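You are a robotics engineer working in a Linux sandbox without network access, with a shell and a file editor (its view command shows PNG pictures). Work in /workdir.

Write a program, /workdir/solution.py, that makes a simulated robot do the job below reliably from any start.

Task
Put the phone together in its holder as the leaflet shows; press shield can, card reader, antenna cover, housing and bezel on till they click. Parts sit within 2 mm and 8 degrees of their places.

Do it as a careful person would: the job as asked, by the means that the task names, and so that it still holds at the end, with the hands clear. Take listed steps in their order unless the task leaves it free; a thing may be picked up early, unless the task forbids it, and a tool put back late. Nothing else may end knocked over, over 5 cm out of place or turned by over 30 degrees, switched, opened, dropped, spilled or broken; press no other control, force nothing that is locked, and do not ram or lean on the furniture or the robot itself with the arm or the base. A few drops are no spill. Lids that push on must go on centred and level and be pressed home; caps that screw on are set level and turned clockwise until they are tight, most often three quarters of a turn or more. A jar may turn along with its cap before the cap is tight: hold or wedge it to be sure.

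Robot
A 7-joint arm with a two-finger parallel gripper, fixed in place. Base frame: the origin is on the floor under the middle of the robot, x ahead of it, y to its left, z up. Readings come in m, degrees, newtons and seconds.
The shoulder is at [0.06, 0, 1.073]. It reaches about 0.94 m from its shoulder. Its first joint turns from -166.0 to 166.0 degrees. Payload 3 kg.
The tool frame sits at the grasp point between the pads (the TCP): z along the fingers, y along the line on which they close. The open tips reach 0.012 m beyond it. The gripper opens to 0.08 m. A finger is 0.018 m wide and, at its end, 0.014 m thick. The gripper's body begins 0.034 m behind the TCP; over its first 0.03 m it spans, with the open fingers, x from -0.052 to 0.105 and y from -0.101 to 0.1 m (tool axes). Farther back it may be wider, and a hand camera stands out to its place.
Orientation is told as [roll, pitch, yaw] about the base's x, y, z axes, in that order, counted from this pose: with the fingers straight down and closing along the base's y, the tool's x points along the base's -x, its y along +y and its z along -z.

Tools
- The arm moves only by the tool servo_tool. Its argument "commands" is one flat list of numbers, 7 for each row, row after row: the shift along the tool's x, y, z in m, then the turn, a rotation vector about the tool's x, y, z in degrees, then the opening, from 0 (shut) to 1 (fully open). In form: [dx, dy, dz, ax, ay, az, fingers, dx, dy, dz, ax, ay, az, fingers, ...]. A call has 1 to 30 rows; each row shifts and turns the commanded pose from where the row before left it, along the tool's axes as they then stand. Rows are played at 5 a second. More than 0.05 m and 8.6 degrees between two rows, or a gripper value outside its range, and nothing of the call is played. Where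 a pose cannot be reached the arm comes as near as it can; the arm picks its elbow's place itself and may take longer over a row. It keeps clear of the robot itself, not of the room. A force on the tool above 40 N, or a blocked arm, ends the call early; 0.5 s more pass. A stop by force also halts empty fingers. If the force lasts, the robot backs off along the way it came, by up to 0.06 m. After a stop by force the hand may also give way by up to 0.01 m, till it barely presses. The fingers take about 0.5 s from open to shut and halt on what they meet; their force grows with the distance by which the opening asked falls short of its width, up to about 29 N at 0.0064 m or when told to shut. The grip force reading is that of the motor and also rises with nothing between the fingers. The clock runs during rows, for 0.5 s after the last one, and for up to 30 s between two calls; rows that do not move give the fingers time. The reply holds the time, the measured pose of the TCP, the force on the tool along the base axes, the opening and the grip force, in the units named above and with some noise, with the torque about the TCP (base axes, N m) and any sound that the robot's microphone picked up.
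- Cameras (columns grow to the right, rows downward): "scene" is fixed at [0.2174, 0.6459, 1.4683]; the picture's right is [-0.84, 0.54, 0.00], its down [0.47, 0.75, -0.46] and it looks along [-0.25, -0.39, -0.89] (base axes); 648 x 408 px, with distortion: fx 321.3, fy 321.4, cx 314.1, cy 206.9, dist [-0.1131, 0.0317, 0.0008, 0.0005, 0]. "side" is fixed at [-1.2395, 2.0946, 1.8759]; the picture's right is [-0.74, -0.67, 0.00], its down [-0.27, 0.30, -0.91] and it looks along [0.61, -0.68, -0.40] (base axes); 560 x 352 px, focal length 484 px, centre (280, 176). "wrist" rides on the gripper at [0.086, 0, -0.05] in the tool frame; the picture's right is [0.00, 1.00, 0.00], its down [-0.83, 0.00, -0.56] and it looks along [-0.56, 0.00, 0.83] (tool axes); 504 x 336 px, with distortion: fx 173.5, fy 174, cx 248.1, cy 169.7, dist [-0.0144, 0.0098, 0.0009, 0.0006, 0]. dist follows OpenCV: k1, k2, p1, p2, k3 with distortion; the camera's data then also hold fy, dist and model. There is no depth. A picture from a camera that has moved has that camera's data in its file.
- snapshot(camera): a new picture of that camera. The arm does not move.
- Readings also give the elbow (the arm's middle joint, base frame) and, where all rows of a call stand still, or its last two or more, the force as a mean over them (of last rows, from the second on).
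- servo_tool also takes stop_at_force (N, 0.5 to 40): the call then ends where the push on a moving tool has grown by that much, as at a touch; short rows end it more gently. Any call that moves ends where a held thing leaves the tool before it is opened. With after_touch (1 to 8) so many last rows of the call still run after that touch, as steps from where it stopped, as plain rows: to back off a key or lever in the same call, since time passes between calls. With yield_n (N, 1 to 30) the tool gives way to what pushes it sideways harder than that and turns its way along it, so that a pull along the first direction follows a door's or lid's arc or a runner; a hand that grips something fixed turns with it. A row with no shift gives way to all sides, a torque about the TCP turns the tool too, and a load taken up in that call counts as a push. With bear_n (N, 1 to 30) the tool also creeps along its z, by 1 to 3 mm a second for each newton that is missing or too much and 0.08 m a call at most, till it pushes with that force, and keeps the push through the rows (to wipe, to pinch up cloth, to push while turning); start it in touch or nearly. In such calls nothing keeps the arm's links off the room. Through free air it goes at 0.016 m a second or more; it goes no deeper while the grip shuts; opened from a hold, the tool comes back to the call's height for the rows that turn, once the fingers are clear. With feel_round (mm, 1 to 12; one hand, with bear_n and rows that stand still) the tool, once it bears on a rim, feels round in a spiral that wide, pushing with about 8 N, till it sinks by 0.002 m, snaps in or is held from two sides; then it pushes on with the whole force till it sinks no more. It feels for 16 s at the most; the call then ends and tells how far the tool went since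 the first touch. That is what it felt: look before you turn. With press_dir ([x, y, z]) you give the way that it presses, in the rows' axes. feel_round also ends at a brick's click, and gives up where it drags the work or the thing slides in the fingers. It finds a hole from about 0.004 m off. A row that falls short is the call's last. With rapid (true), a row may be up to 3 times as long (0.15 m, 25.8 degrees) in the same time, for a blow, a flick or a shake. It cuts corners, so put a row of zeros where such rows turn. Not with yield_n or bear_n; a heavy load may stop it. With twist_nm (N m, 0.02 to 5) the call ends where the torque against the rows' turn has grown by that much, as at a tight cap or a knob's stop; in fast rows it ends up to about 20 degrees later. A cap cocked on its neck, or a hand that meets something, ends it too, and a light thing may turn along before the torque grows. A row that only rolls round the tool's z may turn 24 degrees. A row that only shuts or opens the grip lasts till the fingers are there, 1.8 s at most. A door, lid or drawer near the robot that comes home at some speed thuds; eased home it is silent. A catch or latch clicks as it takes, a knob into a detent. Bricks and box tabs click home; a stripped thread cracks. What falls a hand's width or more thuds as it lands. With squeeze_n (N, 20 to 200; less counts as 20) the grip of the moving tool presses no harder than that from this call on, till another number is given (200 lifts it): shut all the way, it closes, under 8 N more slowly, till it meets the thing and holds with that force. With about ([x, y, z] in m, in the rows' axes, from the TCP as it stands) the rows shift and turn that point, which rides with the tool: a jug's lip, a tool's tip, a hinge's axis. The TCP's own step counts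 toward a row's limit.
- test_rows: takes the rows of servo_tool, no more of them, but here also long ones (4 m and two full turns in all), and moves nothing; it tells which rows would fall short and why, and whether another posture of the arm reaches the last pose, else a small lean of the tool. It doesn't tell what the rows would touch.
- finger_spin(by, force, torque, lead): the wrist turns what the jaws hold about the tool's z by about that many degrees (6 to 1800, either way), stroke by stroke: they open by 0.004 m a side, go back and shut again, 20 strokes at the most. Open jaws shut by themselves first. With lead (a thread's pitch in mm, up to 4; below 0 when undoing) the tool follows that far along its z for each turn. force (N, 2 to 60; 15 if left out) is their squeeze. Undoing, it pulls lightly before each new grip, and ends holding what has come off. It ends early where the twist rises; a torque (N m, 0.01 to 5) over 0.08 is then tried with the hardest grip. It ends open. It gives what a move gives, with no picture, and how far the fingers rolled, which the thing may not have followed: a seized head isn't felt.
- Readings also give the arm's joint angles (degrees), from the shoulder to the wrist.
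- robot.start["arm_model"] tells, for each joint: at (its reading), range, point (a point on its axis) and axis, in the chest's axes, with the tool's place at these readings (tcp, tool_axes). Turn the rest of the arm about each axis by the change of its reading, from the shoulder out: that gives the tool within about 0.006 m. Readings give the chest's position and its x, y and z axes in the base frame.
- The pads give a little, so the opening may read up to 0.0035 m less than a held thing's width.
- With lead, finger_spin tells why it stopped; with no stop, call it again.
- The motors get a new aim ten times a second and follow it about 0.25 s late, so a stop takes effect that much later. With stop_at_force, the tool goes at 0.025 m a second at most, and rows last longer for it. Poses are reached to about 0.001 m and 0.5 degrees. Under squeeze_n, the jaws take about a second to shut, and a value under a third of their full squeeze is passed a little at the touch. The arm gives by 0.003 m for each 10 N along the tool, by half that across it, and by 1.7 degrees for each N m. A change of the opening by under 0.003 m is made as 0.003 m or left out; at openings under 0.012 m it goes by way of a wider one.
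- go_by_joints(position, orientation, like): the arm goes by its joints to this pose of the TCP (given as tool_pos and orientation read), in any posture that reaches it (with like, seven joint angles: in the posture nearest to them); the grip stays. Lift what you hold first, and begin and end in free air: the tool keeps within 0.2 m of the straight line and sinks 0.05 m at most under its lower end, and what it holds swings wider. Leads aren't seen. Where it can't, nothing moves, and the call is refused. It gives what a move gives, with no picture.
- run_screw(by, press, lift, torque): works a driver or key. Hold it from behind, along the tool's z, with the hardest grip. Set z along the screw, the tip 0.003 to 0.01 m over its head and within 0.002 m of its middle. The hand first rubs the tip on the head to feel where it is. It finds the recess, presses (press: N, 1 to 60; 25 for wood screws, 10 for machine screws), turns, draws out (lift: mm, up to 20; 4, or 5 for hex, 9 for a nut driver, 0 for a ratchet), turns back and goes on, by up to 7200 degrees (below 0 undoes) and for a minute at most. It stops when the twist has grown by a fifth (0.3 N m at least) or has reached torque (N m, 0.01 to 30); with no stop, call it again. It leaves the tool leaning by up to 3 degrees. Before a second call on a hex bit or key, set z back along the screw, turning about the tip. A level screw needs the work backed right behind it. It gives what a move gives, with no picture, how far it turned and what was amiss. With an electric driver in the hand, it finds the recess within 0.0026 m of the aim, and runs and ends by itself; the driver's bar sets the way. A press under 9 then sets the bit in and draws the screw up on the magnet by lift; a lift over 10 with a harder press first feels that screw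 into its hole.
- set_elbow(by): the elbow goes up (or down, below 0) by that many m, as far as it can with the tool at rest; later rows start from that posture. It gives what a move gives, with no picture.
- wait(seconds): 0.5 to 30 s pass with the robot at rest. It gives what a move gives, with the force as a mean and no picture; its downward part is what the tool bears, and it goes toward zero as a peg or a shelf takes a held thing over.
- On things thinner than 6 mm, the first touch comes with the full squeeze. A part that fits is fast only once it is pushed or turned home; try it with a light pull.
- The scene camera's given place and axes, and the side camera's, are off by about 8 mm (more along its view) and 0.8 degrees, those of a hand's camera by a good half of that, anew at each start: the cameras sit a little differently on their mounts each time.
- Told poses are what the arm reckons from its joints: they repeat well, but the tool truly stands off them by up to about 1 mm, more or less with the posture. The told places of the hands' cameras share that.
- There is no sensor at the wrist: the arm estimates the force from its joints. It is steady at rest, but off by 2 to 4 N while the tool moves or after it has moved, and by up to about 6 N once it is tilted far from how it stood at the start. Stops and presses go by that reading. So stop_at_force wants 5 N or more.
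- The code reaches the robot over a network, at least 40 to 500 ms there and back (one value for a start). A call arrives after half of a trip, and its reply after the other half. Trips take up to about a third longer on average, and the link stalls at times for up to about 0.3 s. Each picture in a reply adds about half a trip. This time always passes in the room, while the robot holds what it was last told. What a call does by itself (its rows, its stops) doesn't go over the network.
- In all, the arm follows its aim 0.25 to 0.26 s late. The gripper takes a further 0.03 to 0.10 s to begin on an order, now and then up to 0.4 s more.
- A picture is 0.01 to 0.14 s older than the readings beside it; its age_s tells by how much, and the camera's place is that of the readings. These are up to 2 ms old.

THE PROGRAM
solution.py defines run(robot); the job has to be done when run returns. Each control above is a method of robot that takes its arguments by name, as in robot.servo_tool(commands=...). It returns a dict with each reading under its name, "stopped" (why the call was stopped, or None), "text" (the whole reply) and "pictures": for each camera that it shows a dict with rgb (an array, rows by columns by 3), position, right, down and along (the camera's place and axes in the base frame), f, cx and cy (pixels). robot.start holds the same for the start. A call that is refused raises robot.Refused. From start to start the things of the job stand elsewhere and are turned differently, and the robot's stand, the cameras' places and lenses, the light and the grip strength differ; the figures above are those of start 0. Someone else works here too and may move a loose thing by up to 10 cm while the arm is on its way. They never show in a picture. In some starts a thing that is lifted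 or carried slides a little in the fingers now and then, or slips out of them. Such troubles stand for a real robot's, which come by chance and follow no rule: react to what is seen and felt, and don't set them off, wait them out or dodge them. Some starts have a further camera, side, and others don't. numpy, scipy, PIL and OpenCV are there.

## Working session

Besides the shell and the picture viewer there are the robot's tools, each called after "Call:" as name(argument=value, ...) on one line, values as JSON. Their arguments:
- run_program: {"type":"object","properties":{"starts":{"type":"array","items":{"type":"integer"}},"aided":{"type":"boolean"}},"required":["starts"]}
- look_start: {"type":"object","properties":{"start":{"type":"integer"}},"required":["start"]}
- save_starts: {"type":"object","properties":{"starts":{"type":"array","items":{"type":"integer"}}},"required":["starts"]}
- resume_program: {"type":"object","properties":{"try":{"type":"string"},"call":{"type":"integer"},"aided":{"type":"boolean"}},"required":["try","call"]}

Start 0 reads:
clock: 0.0
tool_pos: [-0.0658, 0.4524, 1.0984]
orientation: [-0.1, -0.1, 0.1]
wrist_force: [0.0, 0.0, 0.0]
moment: [0.0, 0.0, 0.0]
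grip_width: 0.08
finger_force: 0.0
joint angles: [61.1, -19.5, 40.9, 130.1, 13.8, 65.6, 94.4]
elbow: [-0.01, -0.015, 1.3921]
chest position: [-0.0001, 0.0, 1.0731]
chest axes: [[1.0, 0.0, 0.0], [0.0, 1.0, 0.0], [0.0, 0.0, 1.0]]
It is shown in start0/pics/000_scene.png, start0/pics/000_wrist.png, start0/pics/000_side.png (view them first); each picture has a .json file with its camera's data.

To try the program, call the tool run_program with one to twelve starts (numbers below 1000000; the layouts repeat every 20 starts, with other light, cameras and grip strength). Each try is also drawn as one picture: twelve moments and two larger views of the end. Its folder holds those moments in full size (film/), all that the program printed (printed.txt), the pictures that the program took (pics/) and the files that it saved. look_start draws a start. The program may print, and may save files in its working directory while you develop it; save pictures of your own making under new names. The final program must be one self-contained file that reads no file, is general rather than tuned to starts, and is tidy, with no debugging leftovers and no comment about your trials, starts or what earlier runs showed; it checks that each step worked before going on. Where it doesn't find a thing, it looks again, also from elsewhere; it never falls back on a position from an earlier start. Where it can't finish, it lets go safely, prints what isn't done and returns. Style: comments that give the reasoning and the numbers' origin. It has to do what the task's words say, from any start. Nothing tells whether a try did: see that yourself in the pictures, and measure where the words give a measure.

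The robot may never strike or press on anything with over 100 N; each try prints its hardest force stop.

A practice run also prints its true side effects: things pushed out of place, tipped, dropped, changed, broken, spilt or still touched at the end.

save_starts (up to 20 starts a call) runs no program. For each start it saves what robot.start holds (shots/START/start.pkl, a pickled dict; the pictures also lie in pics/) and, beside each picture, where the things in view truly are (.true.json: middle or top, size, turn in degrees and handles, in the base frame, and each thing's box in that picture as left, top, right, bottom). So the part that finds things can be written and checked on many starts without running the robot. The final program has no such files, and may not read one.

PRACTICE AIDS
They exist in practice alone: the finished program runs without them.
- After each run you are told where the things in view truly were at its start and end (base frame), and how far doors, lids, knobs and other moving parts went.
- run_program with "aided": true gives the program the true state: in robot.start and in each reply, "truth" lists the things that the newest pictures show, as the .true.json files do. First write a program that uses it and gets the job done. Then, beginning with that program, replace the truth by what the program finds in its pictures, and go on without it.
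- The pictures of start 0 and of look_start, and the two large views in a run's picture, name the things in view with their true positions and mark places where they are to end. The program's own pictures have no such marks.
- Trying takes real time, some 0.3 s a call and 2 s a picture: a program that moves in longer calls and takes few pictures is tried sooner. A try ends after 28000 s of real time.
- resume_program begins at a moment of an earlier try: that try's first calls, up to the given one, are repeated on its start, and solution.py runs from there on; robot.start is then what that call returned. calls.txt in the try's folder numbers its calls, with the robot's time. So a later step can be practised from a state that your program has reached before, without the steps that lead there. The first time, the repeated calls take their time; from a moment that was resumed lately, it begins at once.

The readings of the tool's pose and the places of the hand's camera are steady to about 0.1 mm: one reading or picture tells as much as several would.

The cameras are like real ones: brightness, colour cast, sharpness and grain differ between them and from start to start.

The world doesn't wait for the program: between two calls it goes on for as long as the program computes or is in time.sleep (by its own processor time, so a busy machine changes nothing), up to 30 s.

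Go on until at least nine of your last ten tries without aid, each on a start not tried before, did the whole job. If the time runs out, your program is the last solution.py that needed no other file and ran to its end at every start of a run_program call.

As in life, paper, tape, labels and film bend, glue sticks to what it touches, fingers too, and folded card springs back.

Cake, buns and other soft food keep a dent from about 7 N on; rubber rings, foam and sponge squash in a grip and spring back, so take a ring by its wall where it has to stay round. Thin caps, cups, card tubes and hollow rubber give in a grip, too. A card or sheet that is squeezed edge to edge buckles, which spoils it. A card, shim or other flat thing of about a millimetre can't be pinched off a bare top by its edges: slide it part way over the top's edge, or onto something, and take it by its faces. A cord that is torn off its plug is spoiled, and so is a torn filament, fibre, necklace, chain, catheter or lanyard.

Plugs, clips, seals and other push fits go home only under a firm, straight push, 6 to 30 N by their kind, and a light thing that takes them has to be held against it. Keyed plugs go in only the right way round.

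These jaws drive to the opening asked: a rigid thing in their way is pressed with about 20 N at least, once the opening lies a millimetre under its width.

```bash
cd /workdir; ls -laR . | head -50; for f in start0/pics/*.json; do echo $f; cat $f; echo; done; nproc; free -g; python3 -c "import cv2, scipy, numpy; print(cv2.__version__, scipy.__version__, numpy.__version__)"
```

```text
.:
total 16
drwxr-xr-x  4 agent agent 4096 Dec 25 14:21 .
drwxr-xr-x 22 root  root  4096 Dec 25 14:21 ..
drwxr-xr-x  2 agent agent 4096 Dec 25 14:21 pics
drwxr-xr-x  3 agent agent 4096 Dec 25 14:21 start0

./pics:
total 8
drwxr-xr-x 2 agent agent 4096 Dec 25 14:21 .
drwxr-xr-x 4 agent agent 4096 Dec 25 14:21 ..

./start0:
total 12
drwxr-xr-x 3 agent agent 4096 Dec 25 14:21 .
drwxr-xr-x 4 agent agent 4096 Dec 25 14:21 ..
drwxr-xr-x 2 agent agent 4096 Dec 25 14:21 pics

./start0/pics:
total 972
drwxr-xr-x 2 agent agent   4096 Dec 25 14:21 .
drwxr-xr-x 3 agent agent   4096 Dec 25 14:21 ..
-rw-r--r-- 1 agent agent    275 Jan  1  1970 000_scene.json
-rw-r--r-- 1 agent agent 394602 Jan  1  1970 000_scene.png
-rw-r--r-- 1 agent agent    197 Jan  1  1970 000_side.json
-rw-r--r-- 1 agent agent 319018 Jan  1  1970 000_side.png
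-rw-r--r-- 1 agent agent    276 Jan  1  1970 000_wrist.json
-rw-r--r-- 1 agent agent 257334 Jan  1  1970 000_wrist.png
start0/pics/000_scene.json
{"position": [0.2174, 0.6459, 1.4683], "right": [-0.8443, 0.5358, 0.0], "down": [0.4745, 0.7476, -0.4647], "along": [-0.249, -0.3924, -0.8855], "f": 321.3, "cx": 314.1, "cy": 206.9, "fy": 321.4, "dist": [-0.1131, 0.0317, 0.0008, 0.0005, 0], "model": "radial", "age_s": 0.029}
start0/pics/000_side.json
{"position": [-1.2395, 2.0946, 1.8759], "right": [-0.7446, -0.6675, 0.0], "down": [-0.27, 0.3012, -0.9146], "along": [0.6104, -0.681, -0.4045], "f": 483.6, "cx": 280.0, "cy": 176.0, "age_s": 0.023}
start0/pics/000_wrist.json
{"position": [-0.1527, 0.4536, 1.1481], "right": [-0.0005, 1.0, -0.0013], "down": [0.8255, 0.0011, 0.5643], "along": [0.5643, -0.0008, -0.8255], "f": 173.5, "cx": 248.1, "cy": 169.7, "fy": 174.0, "dist": [-0.0144, 0.0098, 0.0009, 0.0006, 0], "model": "radial", "age_s": 0.038}
2
               total        used        free      shared  buff/cache   available
Mem:               3           0           3           0           0           3
Swap:              0           0           0
4.12.0 1.16.1 2.3.5
```

View /workdir/start0/pics/000_scene.png

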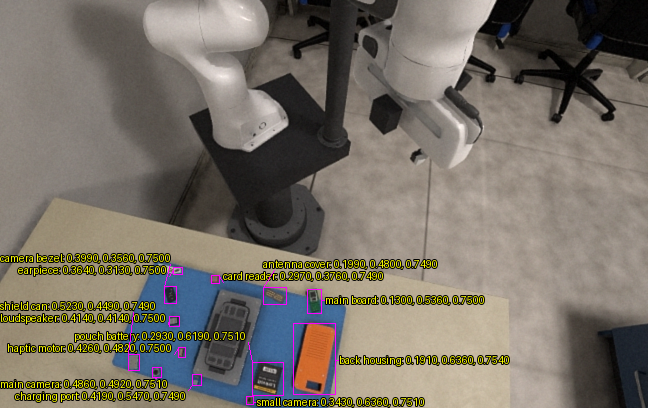

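View /workdir/start0/pics/000_wrist.png

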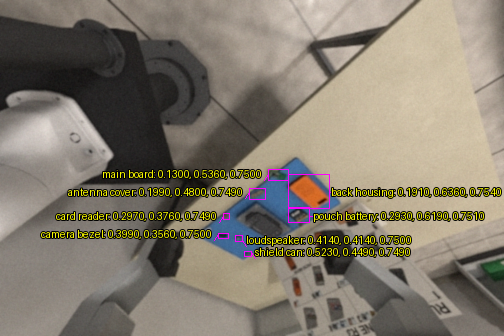

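View /workdir/start0/pics/000_side.png

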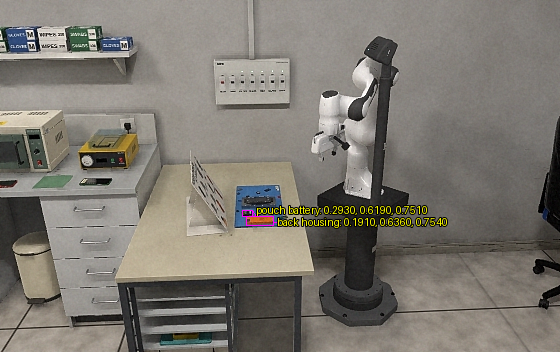

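Call:
save_starts(starts=[0,1,2,3,4,5,6,7,8,9,10,11,12,13,14,15,16,17,18,19])

```text
shots/0: start.pkl, pics/000_scene.true.json, pics/000_wrist.true.json, pics/000_side.true.json
shots/1: start.pkl, pics/000_scene.true.json, pics/000_wrist.true.json, pics/000_side.true.json
shots/2: start.pkl, pics/000_scene.true.json, pics/000_wrist.true.json, pics/000_side.true.json
shots/3: start.pkl, pics/000_scene.true.json, pics/000_wrist.true.json, pics/000_side.true.json
shots/4: start.pkl, pics/000_scene.true.json, pics/000_wrist.true.json, pics/000_side.true.json
shots/5: start.pkl, pics/000_scene.true.json, pics/000_wrist.true.json, pics/000_side.true.json
shots/6: start.pkl, pics/000_scene.true.json, pics/000_wrist.true.json, pics/000_side.true.json
shots/7: start.pkl, pics/000_scene.true.json, pics/000_wrist.true.json, pics/000_side.true.json
shots/8: start.pkl, pics/000_scene.true.json, pics/000_wrist.true.json, pics/000_side.true.json
shots/9: start.pkl, pics/000_scene.true.json, pics/000_wrist.true.json, pics/000_side.true.json
shots/10: start.pkl, pics/000_scene.true.json, pics/000_wrist.true.json, pics/000_side.true.json
shots/11: start.pkl, pics/000_scene.true.json, pics/000_wrist.true.json, pics/000_side.true.json
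shots/12: start.pkl, pics/000_scene.true.json, pics/000_wrist.true.json, pics/000_side.true.json
shots/13: start.pkl, pics/000_scene.true.json, pics/000_wrist.true.json, pics/000_side.true.json
shots/14: start.pkl, pics/000_scene.true.json, pics/000_wrist.true.json, pics/000_side.true.json
shots/15: start.pkl, pics/000_scene.true.json, pics/000_wrist.true.json, pics/000_side.true.json
shots/16: start.pkl, pics/000_scene.true.json, pics/000_wrist.true.json, pics/000_side.true.json
shots/17: start.pkl, pics/000_scene.true.json, pics/000_wrist.true.json, pics/000_side.true.json
shots/18: start.pkl, pics/000_scene.true.json, pics/000_wrist.true.json, pics/000_side.true.json
shots/19: start.pkl, pics/000_scene.true.json, pics/000_wrist.true.json, pics/000_side.true.json
```

Call:
look_start(start=1)

```text
clock: 0.0
tool_pos: [0.3815, 0.1206, 1.0974]
orientation: [0.0, 0.0, 0.0]
wrist_force: [0.0, 0.0, 0.0]
moment: [0.0, 0.0, 0.0]
grip_width: 0.0802
finger_force: 0.0
joint angles: [24.4, -38.4, -3.4, 150.4, -2.2, 68.0, 22.6]
elbow: [-0.0579, -0.059, 1.3718]
chest position: [-0.0, 0.0, 1.0729]
chest axes: [[1.0, 0.0, 0.0], [0.0, 1.0, 0.0], [0.0, 0.0, 1.0]]
pictures: runs/002_start1/pics/000_scene.png, runs/002_start1/pics/000_wrist.png, runs/002_start1/pics/000_side.png
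```

```bash
cd /workdir; ls shots/0 shots/0/pics; cat shots/0/pics/000_scene.true.json; echo; python3 -c "
import pickle
d=pickle.load(open('shots/0/start.pkl','rb'))
for k,v in d.items():
    if k=='pictures':
        for c,p in v.items(): print(c,{a:(b.shape if a=='rgb' else b) for a,b in p.items()})
    else: print(k,v)
"
```

```text
shots/0:
pics
start.pkl

shots/0/pics:
000_scene.json
000_scene.png
000_scene.true.json
000_side.json
000_side.png
000_side.true.json
000_wrist.json
000_wrist.png
000_wrist.true.json
{"time_s": 0.0, "things": [{"name": "main camera", "centre": [0.486, 0.492, 0.751], "size": [0.014, 0.014, 0.008], "yaw": 83.0, "tilt": 0, "foot_top_z": [0.747, 0.755], "box": [152, 367, 161, 377]}, {"name": "small camera", "centre": [0.343, 0.636, 0.751], "size": [0.011, 0.011, 0.008], "yaw": 165.0, "tilt": 0, "foot_top_z": [0.747, 0.755], "box": [246, 396, 253, 404]}, {"name": "earpiece", "centre": [0.364, 0.313, 0.75], "size": [0.016, 0.01, 0.006], "yaw": -15.0, "tilt": 0, "foot_top_z": [0.747, 0.753], "box": [173, 267, 182, 274]}, {"name": "loudspeaker", "centre": [0.414, 0.414, 0.75], "size": [0.02, 0.018, 0.006], "yaw": 158.0, "tilt": 0, "foot_top_z": [0.747, 0.752], "box": [169, 316, 179, 326]}, {"name": "charging port", "centre": [0.419, 0.547, 0.749], "size": [0.012, 0.018, 0.005], "yaw": 136.0, "tilt": 0, "foot_top_z": [0.747, 0.752], "box": [192, 374, 201, 385]}, {"name": "haptic motor", "centre": [0.426, 0.482, 0.75], "size": [0.009, 0.018, 0.006], "yaw": -36.0, "tilt": 0, "foot_top_z": [0.747, 0.752], "box": [178, 347, 185, 357]}, {"name": "main board", "centre": [0.13, 0.536, 0.75], "size": [0.05, 0.022, 0.006], "yaw": 68.0, "tilt": 0, "foot_top_z": [0.747, 0.753], "box": [307, 289, 321, 313]}, {"name": "pouch battery", "centre": [0.293, 0.619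, 0.751], "size": [0.048, 0.052, 0.008], "yaw": -45.0, "tilt": 0, "foot_top_z": [0.747, 0.754], "box": [252, 362, 283, 395]}, {"name": "shield can", "centre": [0.523, 0.449, 0.749], "size": [0.027, 0.019, 0.004], "yaw": -114.0, "tilt": 0, "foot_top_z": [0.747, 0.751], "box": [128, 354, 139, 370]}, {"name": "card reader", "centre": [0.297, 0.376, 0.749], "size": [0.016, 0.017, 0.004], "yaw": -121.0, "tilt": 0, "foot_top_z": [0.747, 0.751], "box": [211, 275, 219, 283]}, {"name": "antenna cover", "centre": [0.199, 0.48, 0.749], "size": [0.048, 0.018, 0.004], "yaw": -57.0, "tilt": 0, "foot_top_z": [0.747, 0.751], "box": [263, 287, 286, 304]}, {"name": "back housing", "centre": [0.191, 0.636, 0.754], "size": [0.06, 0.13, 0.014], "yaw": -45.0, "tilt": 0, "foot_top_z": [0.747, 0.761], "box": [293, 323, 335, 394]}, {"name": "camera bezel", "centre": [0.399, 0.356, 0.75], "size": [0.035, 0.02, 0.006], "yaw": 84.0, "tilt": 0, "foot_top_z": [0.747, 0.753], "box": [164, 286, 176, 303]}]}
stopped None
text clock: 0.0
tool_pos: [-0.0658, 0.4524, 1.0984]
orientation: [-0.1, -0.1, 0.1]
wrist_force: [0.0, 0.0, 0.0]
moment: [0.0, 0.0, 0.0]
grip_width: 0.08
finger_force: 0.0
joint angles: [61.1, -19.5, 40.9, 130.1, 13.8, 65.6, 94.4]
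elbow: [-0.01, -0.015, 1.3921]
chest position: [-0.0001, 0.0, 1.0731]
chest axes: [[1.0, 0.0, 0.0], [0.0, 1.0, 0.0], [0.0, 0.0, 1.0]]
clock 0.0
tool_pos [-0.0658, 0.4524, 1.0984]
orientation [-0.1, -0.1, 0.1]
wrist_force [0.0, 0.0, 0.0]
moment [0.0, 0.0, 0.0]
grip_width 0.08
finger_force 0.0
joint angles [61.1, -19.5, 40.9, 130.1, 13.8, 65.6, 94.4]
elbow [-0.01, -0.015, 1.3921]
chest position [-0.0001, 0.0, 1.0731]
chest axes [[1.0, 0.0, 0.0], [0.0, 1.0, 0.0], [0.0, 0.0, 1.0]]
scene {'position': array([0.2174, 0.6459, 1.4683]), 'right': array([-0.8443,  0.5358,  0.    ]), 'down': array([ 0.4745,  0.7476, -0.4647]), 'along': array([-0.249 , -0.3924, -0.8855]), 'f': 321.3, 'cx': 314.1, 'cy': 206.9, 'fy': 321.4, 'dist': array([-0.1131,  0.0317,  0.0008,  0.0005,  0.    ]), 'model': 'radial', 'age_s': 0.029, 'rgb': (408, 648, 3)}
wrist {'position': array([-0.1527,  0.4536,  1.1481]), 'right': array([-5.0e-04,  1.0e+00, -1.3e-03]), 'down': array([0.8255, 0.0011, 0.5643]), 'along': array([ 5.643e-01, -8.000e-04, -8.255e-01]), 'f': 173.5, 'cx': 248.1, 'cy': 169.7, 'fy': 174.0, 'dist': array([-0.0144,  0.0098,  0.0009,  0.0006,  0.    ]), 'model': 'radial', 'age_s': 0.038, 'rgb': (336, 504, 3)}
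side {'position': array([-1.2395,  2.0946,  1.8759]), 'right': array([-0.7446, -0.6675,  0.    ]), 'down': array([-0.27  ,  0.3012, -0.9146]), 'along': array([ 0.6104, -0.681 , -0.4045]), 'f': 483.6, 'cx': 280.0, 'cy': 176.0, 'age_s': 0.023, 'rgb': (352, 560, 3)}
arm_model {'at': [61.11, -19.54, 40.86, 130.15, 13.83, 65.59, 94.4], 'range': [[-164.0, 164.0], [-99.0, 99.0], [-164.0, 164.0], [6.0, 174.0], [-164.0, 164.0], [-33.0, 179.0], [-209.0, 119.0]], 'point': [[0.06, 0.0, 0.0], [0.06, 0.0, 0.0], [0.0089, -0.0926, 0.2978], [-0.0099, -0.015, 0.3187], [-0.0593, 0.365, 0.2325], [-0.0593, 0.365, 0.2325], [-0.066, 0.4526, 0.1254]], 'axis': [[0.0, 0.0, 1.0], [-0.8755, 0.4832, 0.0], [-0.1616, -0.2929, 0.9424], [-0.96, -0.1744, -0.2189], [-0.0704, 0.9075, -0.4142], [-0.997, -0.078, -0.0013], [0.0014, -0.0009, -1.0]], 'slides': [False, False, False, False, False, False, False], 'tcp': [-0.0659, 0.4525, 0.0254], 'tool_axes': [[-1.0, -0.0013, -0.0014], [-0.0013, 1.0, -0.0009], [0.0014, -0.0009, -1.0]]}
```

View /workdir/runs/002_start1/pics/000_scene.png

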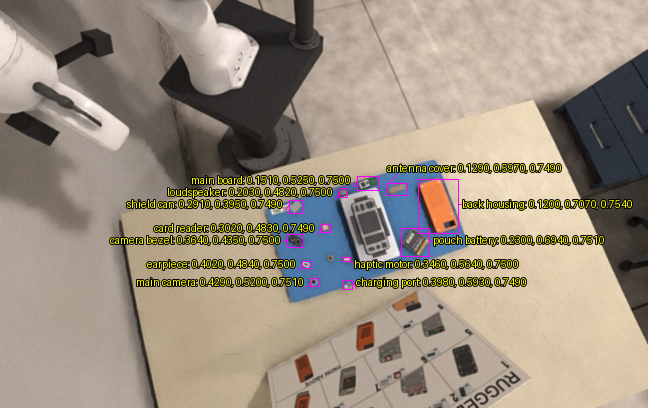

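View /workdir/runs/002_start1/pics/000_wrist.png

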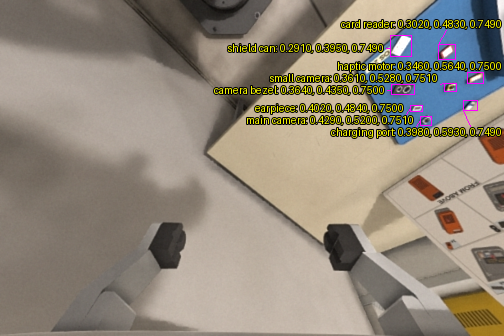

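```bash
cd /workdir; mkdir -p v; cat > sheet.py <<'E'
import cv2, numpy as np, sys
def sheet(files, cols, out, scale=1.0, labels=None):
    ims=[cv2.imread(f) if isinstance(f,str) else f for f in files]
    ims=[cv2.resize(i,None,fx=scale,fy=scale,interpolation=cv2.INTER_CUBIC if scale>1 else cv2.INTER_AREA) for i in ims]
    h=max(i.shape[0] for i in ims); w=max(i.shape[1] for i in ims)
    rows=(len(ims)+cols-1)//cols
    S=np.zeros((rows*h,cols*w,3),np.uint8)
    for k,i in enumerate(ims):
        i=i.copy()
        cv2.putText(i,str(labels[k] if labels else k),(3,14),0,0.5,(0,255,255),1)
        S[k//cols*h:k//cols*h+i.shape[0],k%cols*w:k%cols*w+i.shape[1]]=i
    cv2.imwrite(out,S)
E
python3 -c "
from sheet import *
sheet([f'shots/{i}/pics/000_scene.png' for i in range(20)],4,'v/a.png',0.75)
import json,pickle
for i in range(20):
    d=pickle.load(open(f'shots/{i}/start.pkl','rb'))
    T={}
    for c in ['scene','wrist','side']:
        try:
            for t in json.load(open(f'shots/{i}/pics/000_{c}.true.json'))['things']: T[t['name']]=t
        except Exception as e: print(e)
    c=np.array([t['centre'] for t in T.values()])
    print(i,d['tool_pos'],d['orientation'],len(T),c.min(0),c.max(0),list(d['pictures']), d['pictures']['wrist']['f'], d['pictures']['wrist']['rgb'].shape, d['chest position'])
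    if i<6: print({k:t['size'] for k,t in T.items()})
"
```

```text
0 [-0.0658, 0.4524, 1.0984] [-0.1, -0.1, 0.1] 13 [0.13  0.313 0.749] [0.523 0.636 0.754] ['scene', 'wrist', 'side'] 173.5 (336, 504, 3) [-0.0001, 0.0, 1.0731]
{'main camera': [0.014, 0.014, 0.008], 'small camera': [0.011, 0.011, 0.008], 'earpiece': [0.016, 0.01, 0.006], 'loudspeaker': [0.02, 0.018, 0.006], 'charging port': [0.012, 0.018, 0.005], 'haptic motor': [0.009, 0.018, 0.006], 'main board': [0.05, 0.022, 0.006], 'pouch battery': [0.048, 0.052, 0.008], 'shield can': [0.027, 0.019, 0.004], 'card reader': [0.016, 0.017, 0.004], 'antenna cover': [0.048, 0.018, 0.004], 'back housing': [0.06, 0.13, 0.014], 'camera bezel': [0.035, 0.02, 0.006]}
1 [0.3815, 0.1206, 1.0974] [0.0, 0.0, 0.0] 13 [0.12  0.395 0.749] [0.429 0.707 0.754] ['scene', 'wrist', 'side'] 173.5 (336, 504, 3) [-0.0, 0.0, 1.0729]
{'main camera': [0.014, 0.014, 0.008], 'small camera': [0.011, 0.011, 0.008], 'earpiece': [0.016, 0.01, 0.006], 'loudspeaker': [0.02, 0.018, 0.006], 'charging port': [0.012, 0.018, 0.005], 'haptic motor': [0.009, 0.018, 0.006], 'main board': [0.05, 0.022, 0.006], 'pouch battery': [0.048, 0.052, 0.008], 'shield can': [0.027, 0.019, 0.004], 'card reader': [0.016, 0.017, 0.004], 'antenna cover': [0.048, 0.018, 0.004], 'back housing': [0.06, 0.13, 0.014], 'camera bezel': [0.035, 0.02, 0.006]}
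2 [0.4803, 0.036, 1.0193] [0.1, 0.0, -0.2] 16 [0.418 0.033 0.749] [0.811 0.363 0.873] ['scene', 'wrist', 'side'] 173.5 (336, 504, 3) [-0.0001, 0.0001, 1.073]
{'main camera': [0.014, 0.014, 0.008], 'small camera': [0.011, 0.011, 0.008], 'earpiece': [0.016, 0.01, 0.006], 'loudspeaker': [0.02, 0.018, 0.006], 'charging port': [0.012, 0.018, 0.005], 'haptic motor': [0.009, 0.018, 0.006], 'main board': [0.05, 0.022, 0.006], 'pouch battery': [0.048, 0.052, 0.008], 'shield can': [0.027, 0.019, 0.004], 'card reader': [0.016, 0.017, 0.004], 'antenna cover': [0.048, 0.018, 0.004], 'back housing': [0.06, 0.13, 0.014], 'camera bezel': [0.035, 0.02, 0.006], 'phone frame': [0.06, 0.13, 0.018], 'work tray': [0.46, 0.24, 0.032], 'phone leaflet': [0.42, 0.193, 0.265]}
3 [0.4868, 0.1946, 1.0161] [0.0, 0.0, 0.0] 16 [ 0.432 -0.113  0.749] [0.818 0.265 0.873] ['scene', 'wrist', 'side'] 173.5 (336, 504, 3) [-0.0001, -0.0002, 1.0731]
{'main camera': [0.014, 0.014, 0.008], 'small camera': [0.011, 0.011, 0.008], 'earpiece': [0.016, 0.01, 0.006], 'loudspeaker': [0.02, 0.018, 0.006], 'charging port': [0.012, 0.018, 0.005], 'haptic motor': [0.009, 0.018, 0.006], 'main board': [0.05, 0.022, 0.006], 'pouch battery': [0.048, 0.052, 0.008], 'shield can': [0.027, 0.019, 0.004], 'card reader': [0.016, 0.017, 0.004], 'antenna cover': [0.048, 0.018, 0.004], 'back housing': [0.06, 0.13, 0.014], 'camera bezel': [0.035, 0.02, 0.006], 'phone frame': [0.06, 0.13, 0.018], 'work tray': [0.46, 0.24, 0.032], 'phone leaflet': [0.42, 0.193, 0.265]}
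4 [0.3581, 0.1619, 1.0271] [0.0, 0.0, 0.0] 14 [0.26  0.332 0.749] [0.6   0.636 0.774] ['scene', 'wrist', 'side'] 173.5 (336, 504, 3) [0.0001, -0.0001, 1.0732]
{'main camera': [0.014, 0.014, 0.008], 'small camera': [0.011, 0.011, 0.008], 'earpiece': [0.016, 0.01, 0.006], 'loudspeaker': [0.02, 0.018, 0.006], 'charging port': [0.012, 0.018, 0.005], 'haptic motor': [0.009, 0.018, 0.006], 'main board': [0.05, 0.022, 0.006], 'pouch battery': [0.048, 0.052, 0.008], 'shield can': [0.027, 0.019, 0.004], 'card reader': [0.016, 0.017, 0.004], 'antenna cover': [0.048, 0.018, 0.004], 'back housing': [0.06, 0.13, 0.014], 'camera bezel': [0.035, 0.02, 0.006], 'phone frame': [0.06, 0.13, 0.018]}
5 [0.3744, 0.4162, 1.0224] [0.0, 0.0, 0.0] 15 [0.158 0.441 0.749] [0.556 0.742 0.774] ['scene', 'wrist', 'side'] 173.5 (336, 504, 3) [-0.0001, -0.0, 1.073]
{'main camera': [0.014, 0.014, 0.008], 'small camera': [0.011, 0.011, 0.008], 'earpiece': [0.016, 0.01, 0.006], 'loudspeaker': [0.02, 0.018, 0.006], 'charging port': [0.012, 0.018, 0.005], 'haptic motor': [0.009, 0.018, 0.006], 'main board': [0.05, 0.022, 0.006], 'pouch battery': [0.048, 0.052, 0.008], 'shield can': [0.027, 0.019, 0.004], 'card reader': [0.016, 0.017, 0.004], 'antenna cover': [0.048, 0.018, 0.004], 'back housing': [0.06, 0.13, 0.014], 'camera bezel': [0.035, 0.02, 0.006], 'phone frame': [0.06, 0.13, 0.018], 'work tray': [0.46, 0.24, 0.032]}
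6 [0.4402, 0.2034, 1.0812] [0.0, 0.0, 0.0] 13 [0.128 0.453 0.749] [0.521 0.838 0.754] ['scene', 'wrist', 'side'] 173.5 (336, 504, 3) [0.0001, -0.0001, 1.073]
7 [0.084, 0.4039, 1.0074] [0.1, 0.0, 0.0] 13 [0.281 0.464 0.749] [0.632 0.742 0.754] ['scene', 'wrist', 'side'] 173.5 (336, 504, 3) [0.0001, -0.0, 1.0732]
8 [0.2756, 0.3851, 1.0138] [0.0, 0.0, 0.0] 15 [0.332 0.297 0.749] [0.631 0.636 0.774] ['scene', 'wrist', 'side'] 173.5 (336, 504, 3) [0.0001, 0.0002, 1.073]
9 [0.3721, 0.1251, 1.0942] [0.0, 0.0, 0.0] 12 [0.127 0.403 0.749] [0.46  0.779 0.754] ['scene', 'wrist', 'side'] 173.5 (336, 504, 3) [-0.0, -0.0, 1.0729]
10 [0.4803, 0.0671, 1.0003] [0.0, 0.2, 0.0] 13 [0.191 0.298 0.749] [0.493 0.583 0.754] ['scene', 'wrist', 'side'] 173.5 (336, 504, 3) [0.0001, 0.0, 1.073]
11 [0.3913, 0.1209, 1.0402] [0.0, 0.0, 0.0] 13 [0.303 0.354 0.749] [0.677 0.672 0.754] ['scene', 'wrist', 'side'] 173.5 (336, 504, 3) [-0.0, 0.0003, 1.0728]
12 [0.2001, 0.4923, 1.0701] [0.0, 0.0, 0.0] 16 [0.046 0.335 0.749] [0.443 0.758 0.873] ['scene', 'wrist', 'side'] 173.5 (336, 504, 3) [-0.0002, -0.0002, 1.073]
13 [0.2484, 0.4715, 1.0272] [0.0, 0.0, 0.0] 10 [0.438 0.291 0.749] [0.699 0.601 0.774] ['scene', 'wrist', 'side'] 173.5 (336, 504, 3) [0.0, 0.0001, 1.073]
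14 [-0.0866, 0.4263, 1.0432] [0.0, 0.1, 0.1] 13 [0.191 0.374 0.749] [0.553 0.707 0.754] ['scene', 'wrist', 'side'] 173.5 (336, 504, 3) [0.0, -0.0002, 1.073]
15 [0.3756, 0.1666, 1.0709] [0.0, 0.0, 0.0] 13 [0.049 0.299 0.749] [0.429 0.636 0.754] ['scene', 'wrist', 'side'] 173.5 (336, 504, 3) [0.0002, 0.0001, 1.0732]
16 [0.3934, 0.3325, 1.0363] [0.0, 0.0, 0.0] 16 [0.262 0.241 0.749] [0.639 0.639 0.873] ['scene', 'wrist', 'side'] 173.5 (336, 504, 3) [-0.0001, 0.0002, 1.073]
17 [0.0995, 0.5009, 1.0094] [0.0, 0.0, 0.0] 15 [0.178 0.296 0.749] [0.525 0.601 0.774] ['scene', 'wrist', 'side'] 173.5 (336, 504, 3) [0.0, -0.0, 1.073]
18 [0.3964, 0.1085, 1.0878] [0.0, -0.1, 0.0] 13 [0.17  0.376 0.749] [0.521 0.753 0.754] ['scene', 'wrist', 'side'] 173.5 (336, 504, 3) [-0.0, -0.0001, 1.073]
19 [0.4203, 0.305, 1.055] [0.0, 0.0, 0.0] 16 [0.188 0.242 0.749] [0.531 0.643 0.873] ['scene', 'wrist', 'side'] 173.5 (336, 504, 3) [-0.0003, -0.0001, 1.0731]
```

View /workdir/v/a.png

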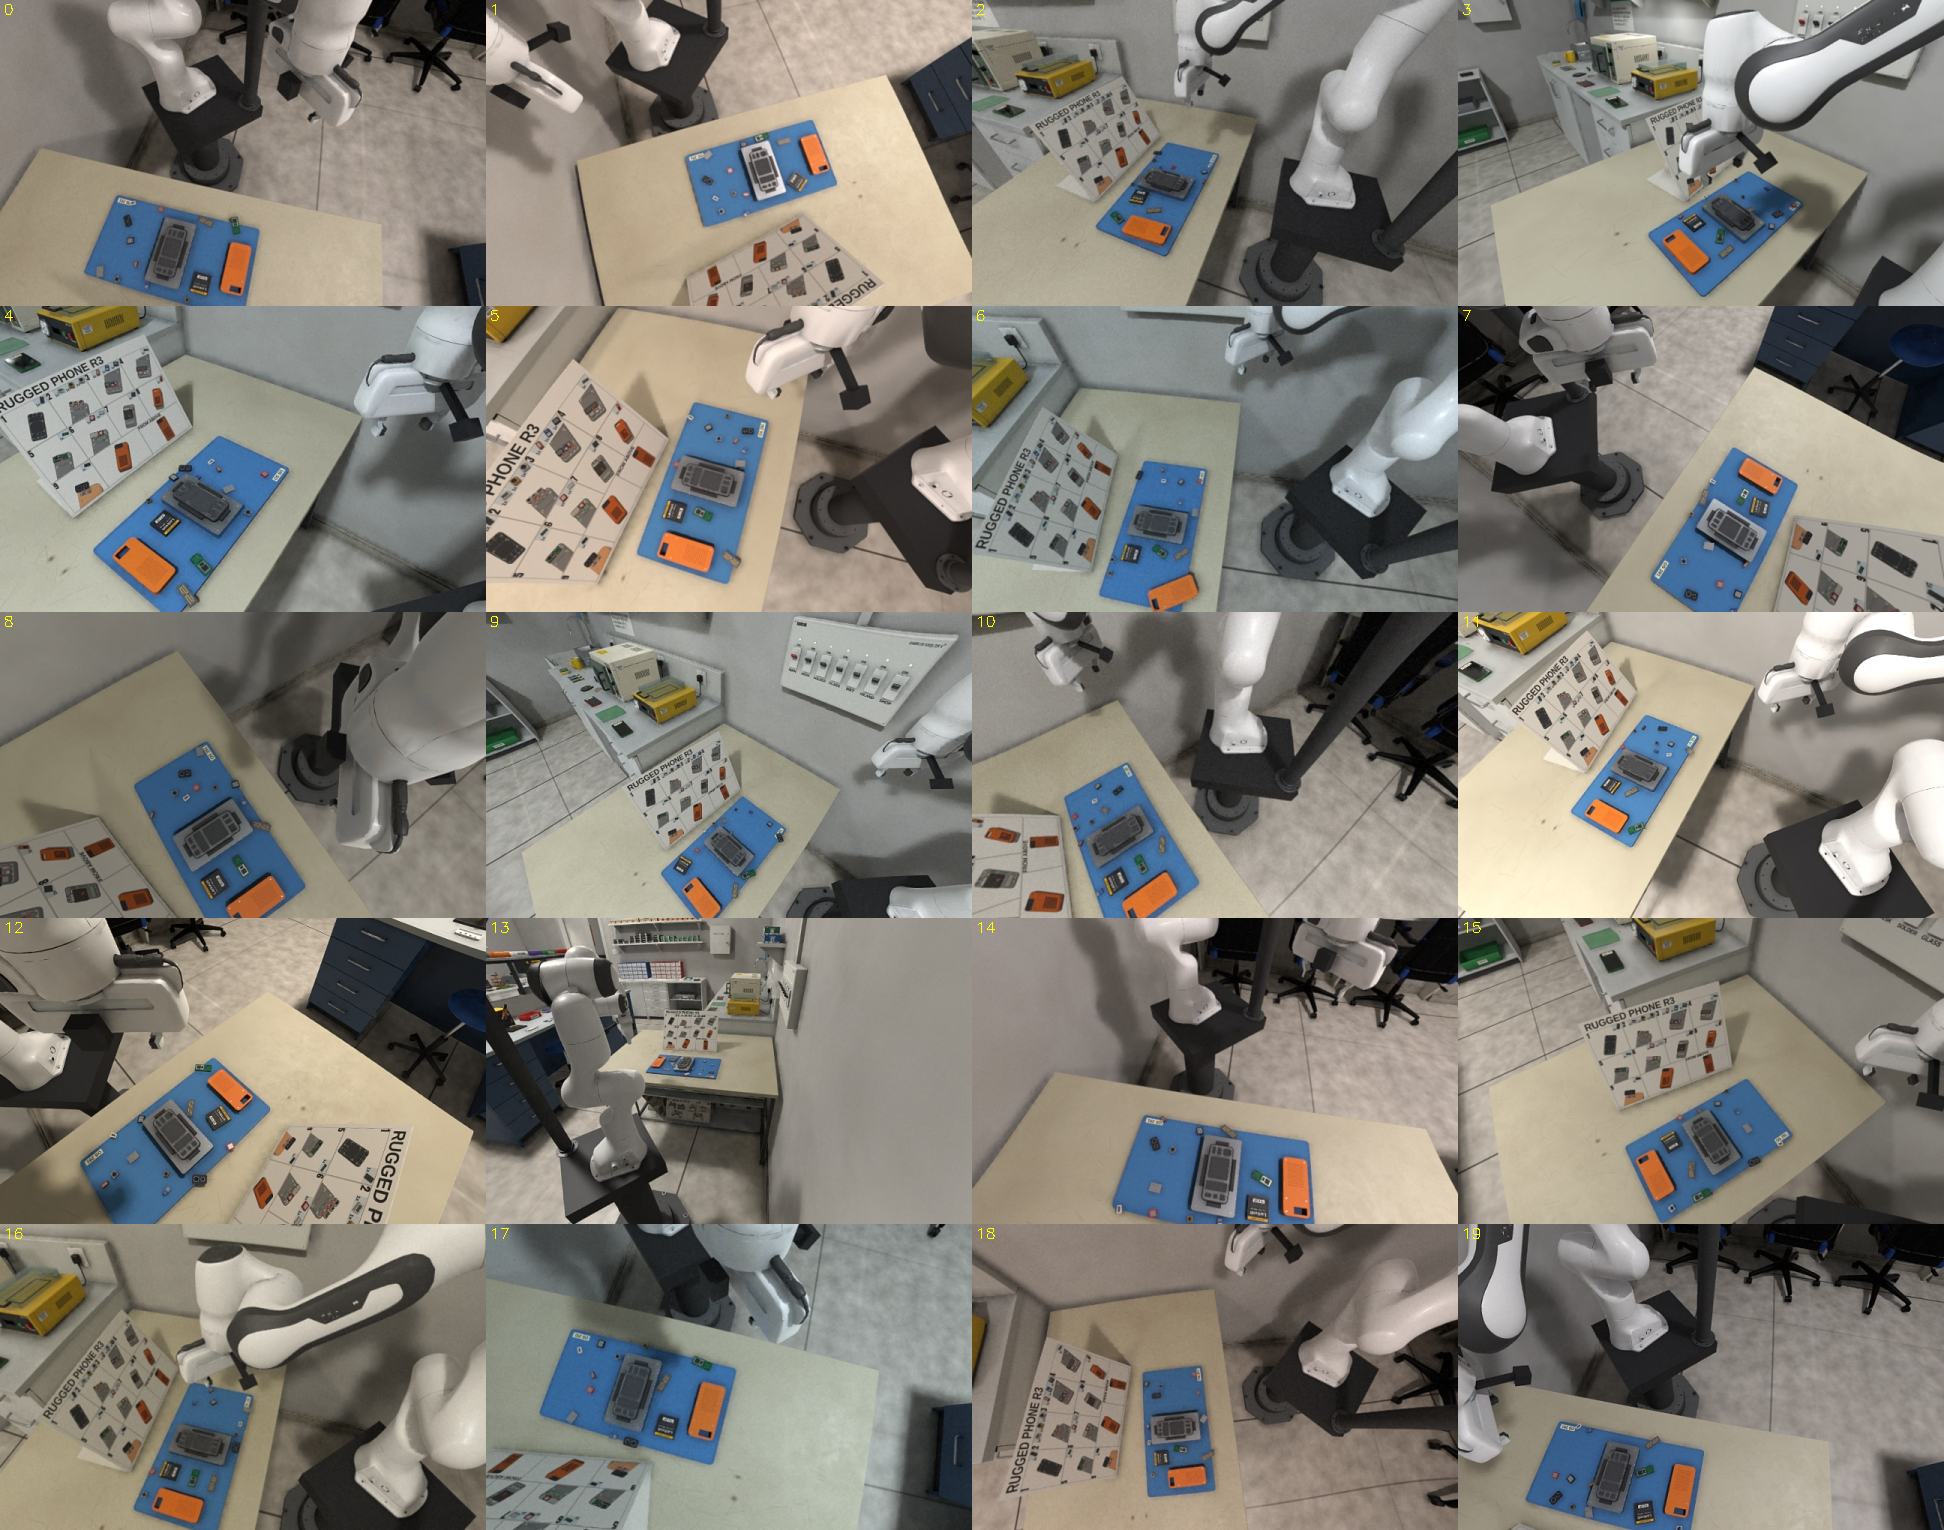

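```bash
cd /workdir; python3 -c "
import json,pickle,numpy as np
for i in range(20):
    T={}
    for c in ['scene','wrist','side']:
        for t in json.load(open(f'shots/{i}/pics/000_{c}.true.json'))['things']: T[t['name']]=t
    for n in ['phone frame','work tray','phone leaflet']:
        if n in T: print(i,{k:v for k,v in T[n].items() if k!='box'})
    if i==2: print(set(T))
print()
for i in range(20):
    T={}
    for c in ['scene','wrist','side']:
        for t in json.load(open(f'shots/{i}/pics/000_{c}.true.json'))['things']: T[t['name']]=t
    print(i,[(k[:9],t['yaw']) for k,t in T.items()])
"
```

```text
2 {'name': 'phone frame', 'centre': [0.535, 0.18, 0.774], 'size': [0.06, 0.13, 0.018], 'yaw': -90.0, 'tilt': 0, 'foot_top_z': [0.765, 0.782]}
2 {'name': 'work tray', 'centre': [0.535, 0.18, 0.756], 'size': [0.46, 0.24, 0.032], 'yaw': -90.0, 'tilt': 0, 'foot_top_z': [0.74, 0.772]}
2 {'name': 'phone leaflet', 'centre': [0.811, 0.12, 0.873], 'size': [0.42, 0.193, 0.265], 'yaw': -91.0, 'tilt': 0, 'foot_top_z': [0.74, 1.005]}
{'camera bezel', 'phone frame', 'phone leaflet', 'back housing', 'card reader', 'small camera', 'haptic motor', 'loudspeaker', 'pouch battery', 'main board', 'antenna cover', 'shield can', 'earpiece', 'work tray', 'charging port', 'main camera'}
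3 {'name': 'phone frame', 'centre': [0.535, 0.08, 0.774], 'size': [0.06, 0.13, 0.018], 'yaw': -90.0, 'tilt': 0, 'foot_top_z': [0.765, 0.782]}
3 {'name': 'work tray', 'centre': [0.535, 0.08, 0.756], 'size': [0.46, 0.24, 0.032], 'yaw': -90.0, 'tilt': 0, 'foot_top_z': [0.74, 0.772]}
3 {'name': 'phone leaflet', 'centre': [0.818, -0.045, 0.873], 'size': [0.42, 0.193, 0.265], 'yaw': -80.0, 'tilt': 0, 'foot_top_z': [0.74, 1.005]}
4 {'name': 'phone frame', 'centre': [0.463, 0.506, 0.774], 'size': [0.06, 0.13, 0.018], 'yaw': -45.0, 'tilt': 0, 'foot_top_z': [0.765, 0.782]}
5 {'name': 'phone frame', 'centre': [0.357, 0.612, 0.774], 'size': [0.06, 0.13, 0.018], 'yaw': -45.0, 'tilt': 0, 'foot_top_z': [0.765, 0.782]}
5 {'name': 'work tray', 'centre': [0.357, 0.612, 0.756], 'size': [0.46, 0.24, 0.032], 'yaw': -45.0, 'tilt': 0, 'foot_top_z': [0.74, 0.772]}
8 {'name': 'phone frame', 'centre': [0.463, 0.506, 0.774], 'size': [0.06, 0.13, 0.018], 'yaw': -45.0, 'tilt': 0, 'foot_top_z': [0.765, 0.782]}
8 {'name': 'work tray', 'centre': [0.463, 0.506, 0.756], 'size': [0.46, 0.24, 0.032], 'yaw': -45.0, 'tilt': 0, 'foot_top_z': [0.74, 0.772]}
12 {'name': 'phone frame', 'centre': [0.251, 0.506, 0.774], 'size': [0.06, 0.13, 0.018], 'yaw': -45.0, 'tilt': 0, 'foot_top_z': [0.765, 0.782]}
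12 {'name': 'work tray', 'centre': [0.251, 0.506, 0.756], 'size': [0.46, 0.24, 0.032], 'yaw': -45.0, 'tilt': 0, 'foot_top_z': [0.74, 0.772]}
12 {'name': 'phone leaflet', 'centre': [0.443, 0.758, 0.873], 'size': [0.42, 0.193, 0.265], 'yaw': -34.0, 'tilt': 0, 'foot_top_z': [0.74, 1.005]}
13 {'name': 'phone frame', 'centre': [0.569, 0.47, 0.774], 'size': [0.06, 0.13, 0.018], 'yaw': -45.0, 'tilt': 0, 'foot_top_z': [0.765, 0.782]}
13 {'name': 'work tray', 'centre': [0.569, 0.47, 0.756], 'size': [0.46, 0.24, 0.032], 'yaw': -45.0, 'tilt': 0, 'foot_top_z': [0.74, 0.772]}
16 {'name': 'phone frame', 'centre': [0.392, 0.435, 0.774], 'size': [0.06, 0.13, 0.018], 'yaw': -45.0, 'tilt': 0, 'foot_top_z': [0.765, 0.782]}
16 {'name': 'work tray', 'centre': [0.392, 0.435, 0.756], 'size': [0.46, 0.24, 0.032], 'yaw': -45.0, 'tilt': 0, 'foot_top_z': [0.74, 0.772]}
16 {'name': 'phone leaflet', 'centre': [0.639, 0.585, 0.873], 'size': [0.42, 0.193, 0.265], 'yaw': -42.0, 'tilt': 0, 'foot_top_z': [0.74, 1.005]}
17 {'name': 'phone frame', 'centre': [0.357, 0.47, 0.774], 'size': [0.06, 0.13, 0.018], 'yaw': -45.0, 'tilt': 0, 'foot_top_z': [0.765, 0.782]}
17 {'name': 'work tray', 'centre': [0.357, 0.47, 0.756], 'size': [0.46, 0.24, 0.032], 'yaw': -45.0, 'tilt': 0, 'foot_top_z': [0.74, 0.772]}
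19 {'name': 'phone frame', 'centre': [0.322, 0.435, 0.774], 'size': [0.06, 0.13, 0.018], 'yaw': -45.0, 'tilt': 0, 'foot_top_z': [0.765, 0.782]}
19 {'name': 'work tray', 'centre': [0.322, 0.435, 0.756], 'size': [0.46, 0.24, 0.032], 'yaw': -45.0, 'tilt': 0, 'foot_top_z': [0.74, 0.772]}
19 {'name': 'phone leaflet', 'centre': [0.531, 0.625, 0.873], 'size': [0.42, 0.193, 0.265], 'yaw': -48.0, 'tilt': 0, 'foot_top_z': [0.74, 1.005]}

0 [('main came', 83.0), ('small cam', 165.0), ('earpiece', -15.0), ('loudspeak', 158.0), ('charging ', 136.0), ('haptic mo', -36.0), ('main boar', 68.0), ('pouch bat', -45.0), ('shield ca', -114.0), ('card read', -121.0), ('antenna c', -57.0), ('back hous', -45.0), ('camera be', 84.0)]
1 [('main came', -125.0), ('small cam', 106.0), ('earpiece', 92.0), ('loudspeak', -54.0), ('charging ', 81.0), ('haptic mo', 30.0), ('main boar', 140.0), ('pouch bat', -9.0), ('shield ca', -16.0), ('card read', 48.0), ('antenna c', -45.0), ('back hous', -45.0), ('camera be', -91.0)]
2 [('main came', 59.0), ('small cam', 108.0), ('earpiece', -98.0), ('loudspeak', -139.0), ('charging ', 25.0), ('haptic mo', -177.0), ('main boar', -20.0), ('pouch bat', 8.0), ('shield ca', -179.0), ('card read', -172.0), ('antenna c', -153.0), ('back hous', 94.0), ('camera be', -169.0), ('phone fra', -90.0), ('work tray', -90.0), ('phone lea', -91.0)]
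3 [('main came', 127.0), ('small cam', -141.0), ('earpiece', -90.0), ('loudspeak', -58.0), ('charging ', 88.0), ('haptic mo', 14.0), ('main boar', -54.0), ('pouch bat', -90.0), ('shield ca', 70.0), ('card read', 43.0), ('antenna c', -90.0), ('back hous', -90.0), ('camera be', 77.0), ('phone fra', -90.0), ('work tray', -90.0), ('phone lea', -80.0)]
4 [('main came', -43.0), ('small cam', 108.0), ('earpiece', -51.0), ('loudspeak', -141.0), ('charging ', -135.0), ('haptic mo', -78.0), ('main boar', 34.0), ('pouch bat', 134.0), ('shield ca', -72.0), ('card read', -60.0), ('antenna c', -150.0), ('back hous', -45.0), ('camera be', -103.0), ('phone fra', -45.0)]
5 [('main came', -128.0), ('small cam', 39.0), ('earpiece', 27.0), ('loudspeak', 90.0), ('charging ', -151.0), ('haptic mo', 27.0), ('main boar', -144.0), ('pouch bat', -45.0), ('shield ca', -121.0), ('card read', 132.0), ('antenna c', -156.0), ('back hous', -45.0), ('camera be', 59.0), ('phone fra', -45.0), ('work tray', -45.0)]
6 [('main came', 119.0), ('small cam', 142.0), ('earpiece', -129.0), ('loudspeak', -68.0), ('charging ', -127.0), ('haptic mo', 62.0), ('main boar', 21.0), ('pouch bat', -45.0), ('shield ca', -45.0), ('card read', -64.0), ('antenna c', -92.0), ('back hous', -14.0), ('camera be', 130.0)]
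7 [('main came', -8.0), ('small cam', -116.0), ('earpiece', 47.0), ('loudspeak', -125.0), ('charging ', -13.0), ('haptic mo', -155.0), ('main boar', -45.0), ('pouch bat', 149.0), ('shield ca', -114.0), ('card read', -23.0), ('antenna c', 151.0), ('back hous', -45.0), ('camera be', 57.0)]
8 [('main came', 122.0), ('small cam', -84.0), ('earpiece', 50.0), ('loudspeak', 28.0), ('charging ', -137.0), ('haptic mo', 176.0), ('main boar', -45.0), ('pouch bat', -45.0), ('shield ca', -66.0), ('card read', -33.0), ('antenna c', 175.0), ('back hous', -45.0), ('camera be', -160.0), ('phone fra', -45.0), ('work tray', -45.0)]
9 [('main came', 86.0), ('small cam', 61.0), ('loudspeak', -135.0), ('charging ', -34.0), ('haptic mo', 74.0), ('main boar', -72.0), ('pouch bat', -119.0), ('shield ca', -168.0), ('card read', 153.0), ('antenna c', -12.0), ('back hous', -47.0), ('camera be', 12.0)]
10 [('main came', 161.0), ('small cam', -145.0), ('earpiece', -142.0), ('loudspeak', 63.0), ('charging ', 142.0), ('haptic mo', 179.0), ('main boar', -45.0), ('pouch bat', -45.0), ('shield ca', -9.0), ('card read', -118.0), ('antenna c', -78.0), ('back hous', -45.0), ('camera be', 56.0)]
11 [('main came', -111.0), ('small cam', -62.0), ('earpiece', -103.0), ('loudspeak', -139.0), ('charging ', 128.0), ('haptic mo', 47.0), ('main boar', 98.0), ('pouch bat', 132.0), ('shield ca', 13.0), ('card read', 89.0), ('antenna c', 103.0), ('back hous', -45.0), ('camera be', -114.0)]
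12 [('main came', -135.0), ('small cam', -105.0), ('earpiece', -104.0), ('loudspeak', 0.0), ('charging ', -127.0), ('haptic mo', 43.0), ('main boar', 87.0), ('pouch bat', 34.0), ('shield ca', 134.0), ('card read', 26.0), ('antenna c', 0.0), ('back hous', -45.0), ('camera be', 90.0), ('phone fra', -45.0), ('work tray', -45.0), ('phone lea', -34.0)]
13 [('main came', 147.0), ('loudspeak', -61.0), ('main boar', 96.0), ('pouch bat', -45.0), ('shield ca', 171.0), ('antenna c', -45.0), ('back hous', -45.0), ('camera be', -45.0), ('phone fra', -45.0), ('work tray', -45.0)]
14 [('main came', 18.0), ('small cam', 57.0), ('earpiece', 60.0), ('loudspeak', -115.0), ('charging ', 145.0), ('haptic mo', -4.0), ('main boar', -69.0), ('pouch bat', -45.0), ('shield ca', 133.0), ('card read', -112.0), ('antenna c', -77.0), ('back hous', -45.0), ('camera be', 79.0)]
15 [('main came', -34.0), ('small cam', 48.0), ('earpiece', 118.0), ('loudspeak', 108.0), ('charging ', -51.0), ('haptic mo', 148.0), ('main boar', -51.0), ('pouch bat', -45.0), ('shield ca', 47.0), ('card read', 153.0), ('antenna c', -168.0), ('back hous', -45.0), ('camera be', -53.0)]
16 [('main came', -129.0), ('small cam', -87.0), ('earpiece', -41.0), ('loudspeak', -89.0), ('charging ', 57.0), ('haptic mo', 11.0), ('main boar', -45.0), ('pouch bat', -45.0), ('shield ca', -135.0), ('card read', 33.0), ('antenna c', -45.0), ('back hous', -45.0), ('camera be', 136.0), ('phone fra', -45.0), ('work tray', -45.0), ('phone lea', -42.0)]
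17 [('main came', 78.0), ('small cam', -154.0), ('earpiece', 79.0), ('loudspeak', -135.0), ('charging ', -131.0), ('haptic mo', 179.0), ('main boar', 124.0), ('pouch bat', -45.0), ('shield ca', 25.0), ('card read', 28.0), ('antenna c', -150.0), ('back hous', -45.0), ('camera be', -45.0), ('phone fra', -45.0), ('work tray', -45.0)]
18 [('main came', -61.0), ('small cam', -140.0), ('earpiece', -58.0), ('loudspeak', 108.0), ('charging ', 32.0), ('haptic mo', 16.0), ('main boar', 31.0), ('pouch bat', -45.0), ('shield ca', 96.0), ('card read', 124.0), ('antenna c', -112.0), ('back hous', -44.0), ('camera be', -134.0)]
19 [('main came', -33.0), ('small cam', -168.0), ('earpiece', 13.0), ('loudspeak', -73.0), ('charging ', -117.0), ('haptic mo', 93.0), ('main boar', 166.0), ('pouch bat', -24.0), ('shield ca', 71.0), ('card read', -137.0), ('antenna c', 2.0), ('back hous', -45.0), ('camera be', -164.0), ('phone fra', -45.0), ('work tray', -45.0), ('phone lea', -48.0)]
```

```bash
cd /workdir; cat > base.py <<'E'
import numpy as np, cv2, pickle, time
from scipy.spatial.transform import Rotation as Rot
DOWN = np.diag([-1.0, 1.0, -1.0])
def Rrpy(rpy): return Rot.from_euler('xyz', rpy, degrees=True).as_matrix() @ DOWN
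def rpy_of(R): return Rot.from_matrix(R @ DOWN).as_euler('xyz', degrees=True)
class Arm:
    def __init__(s, robot):
        s.r = robot; s.take(robot.start); s.g = 1.0; s.shots=[]
    def take(s, rep):
        s.rep = rep; s.p = np.array(rep['tool_pos']); s.R = Rrpy(rep['orientation']); return rep
    def go(s, p, R, g=None, step=0.04, turn=8, hold=1, **kw):
        if g is not None: s.g = g
        p = np.array(p, float)
        rv = Rot.from_matrix(s.R.T @ R).as_rotvec()
        n = int(max(1, np.ceil(np.linalg.norm(p - s.p) / step), np.ceil(np.degrees(np.linalg.norm(rv)) / turn)))
        rows = []; Rc = s.R.copy(); d=(p-s.p)/n
        for i in range(n):
            rows.append(list(Rc.T @ d) + list(np.degrees(rv) / n) + [s.g])
            Rc = Rc @ Rot.from_rotvec(rv / n).as_matrix()
        rows += [[0]*6+[s.g]]*hold
        for i in range(0, len(rows), 30):
            s.take(s.r.servo_tool(commands=[float(x) for r in rows[i:i+30] for x in r], **kw))
        return s.rep
    def snap(s, tag):
        rep = s.take(s.r.snapshot(camera='wrist'))
        s.shots.append((tag, {k:v for k,v in rep.items()}))
        return rep
    def save(s, name='shots.pkl'):
        pickle.dump(s.shots, open(name,'wb'))
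E
cat > ex1.py <<'E'
def run(robot):
    A = Arm(robot)
    print([m for m in dir(robot) if not m.startswith('_')])
    print(robot.start.get('truth'))
    t=time.time()
    rep = A.go([0.55,0.12,1.0], Rrpy([0,-25,0]))
    print(time.time()-t, rep['text'], rep.keys(), list(rep['pictures']))
    t=time.time()
    rep = A.snap('a'); print(time.time()-t, rep['text'], rep.keys(), list(rep['pictures']))
    A.go([0.66,0.12,0.90], Rrpy([0,-29,0])); print(A.snap('b')['text'])
    A.go([0.71,0.12,0.88], Rrpy([0,-29,0])); print(A.snap('c')['text'])
    A.go([0.55,0.18,0.90], Rrpy([0,0,0])); print(A.snap('d')['text'])
    A.go([0.56,0.18,0.86], Rrpy([0,25,0])); print(A.snap('e')['text'])
    A.go([0.56,0.18,0.82], Rrpy([0,0,0])); print(A.snap('f')['text'])
    A.go([0.56,0.18,0.95], Rrpy([0,0,0]))
    A.save()
E
cat base.py ex1.py > solution.py
```

```text
(no output)
```

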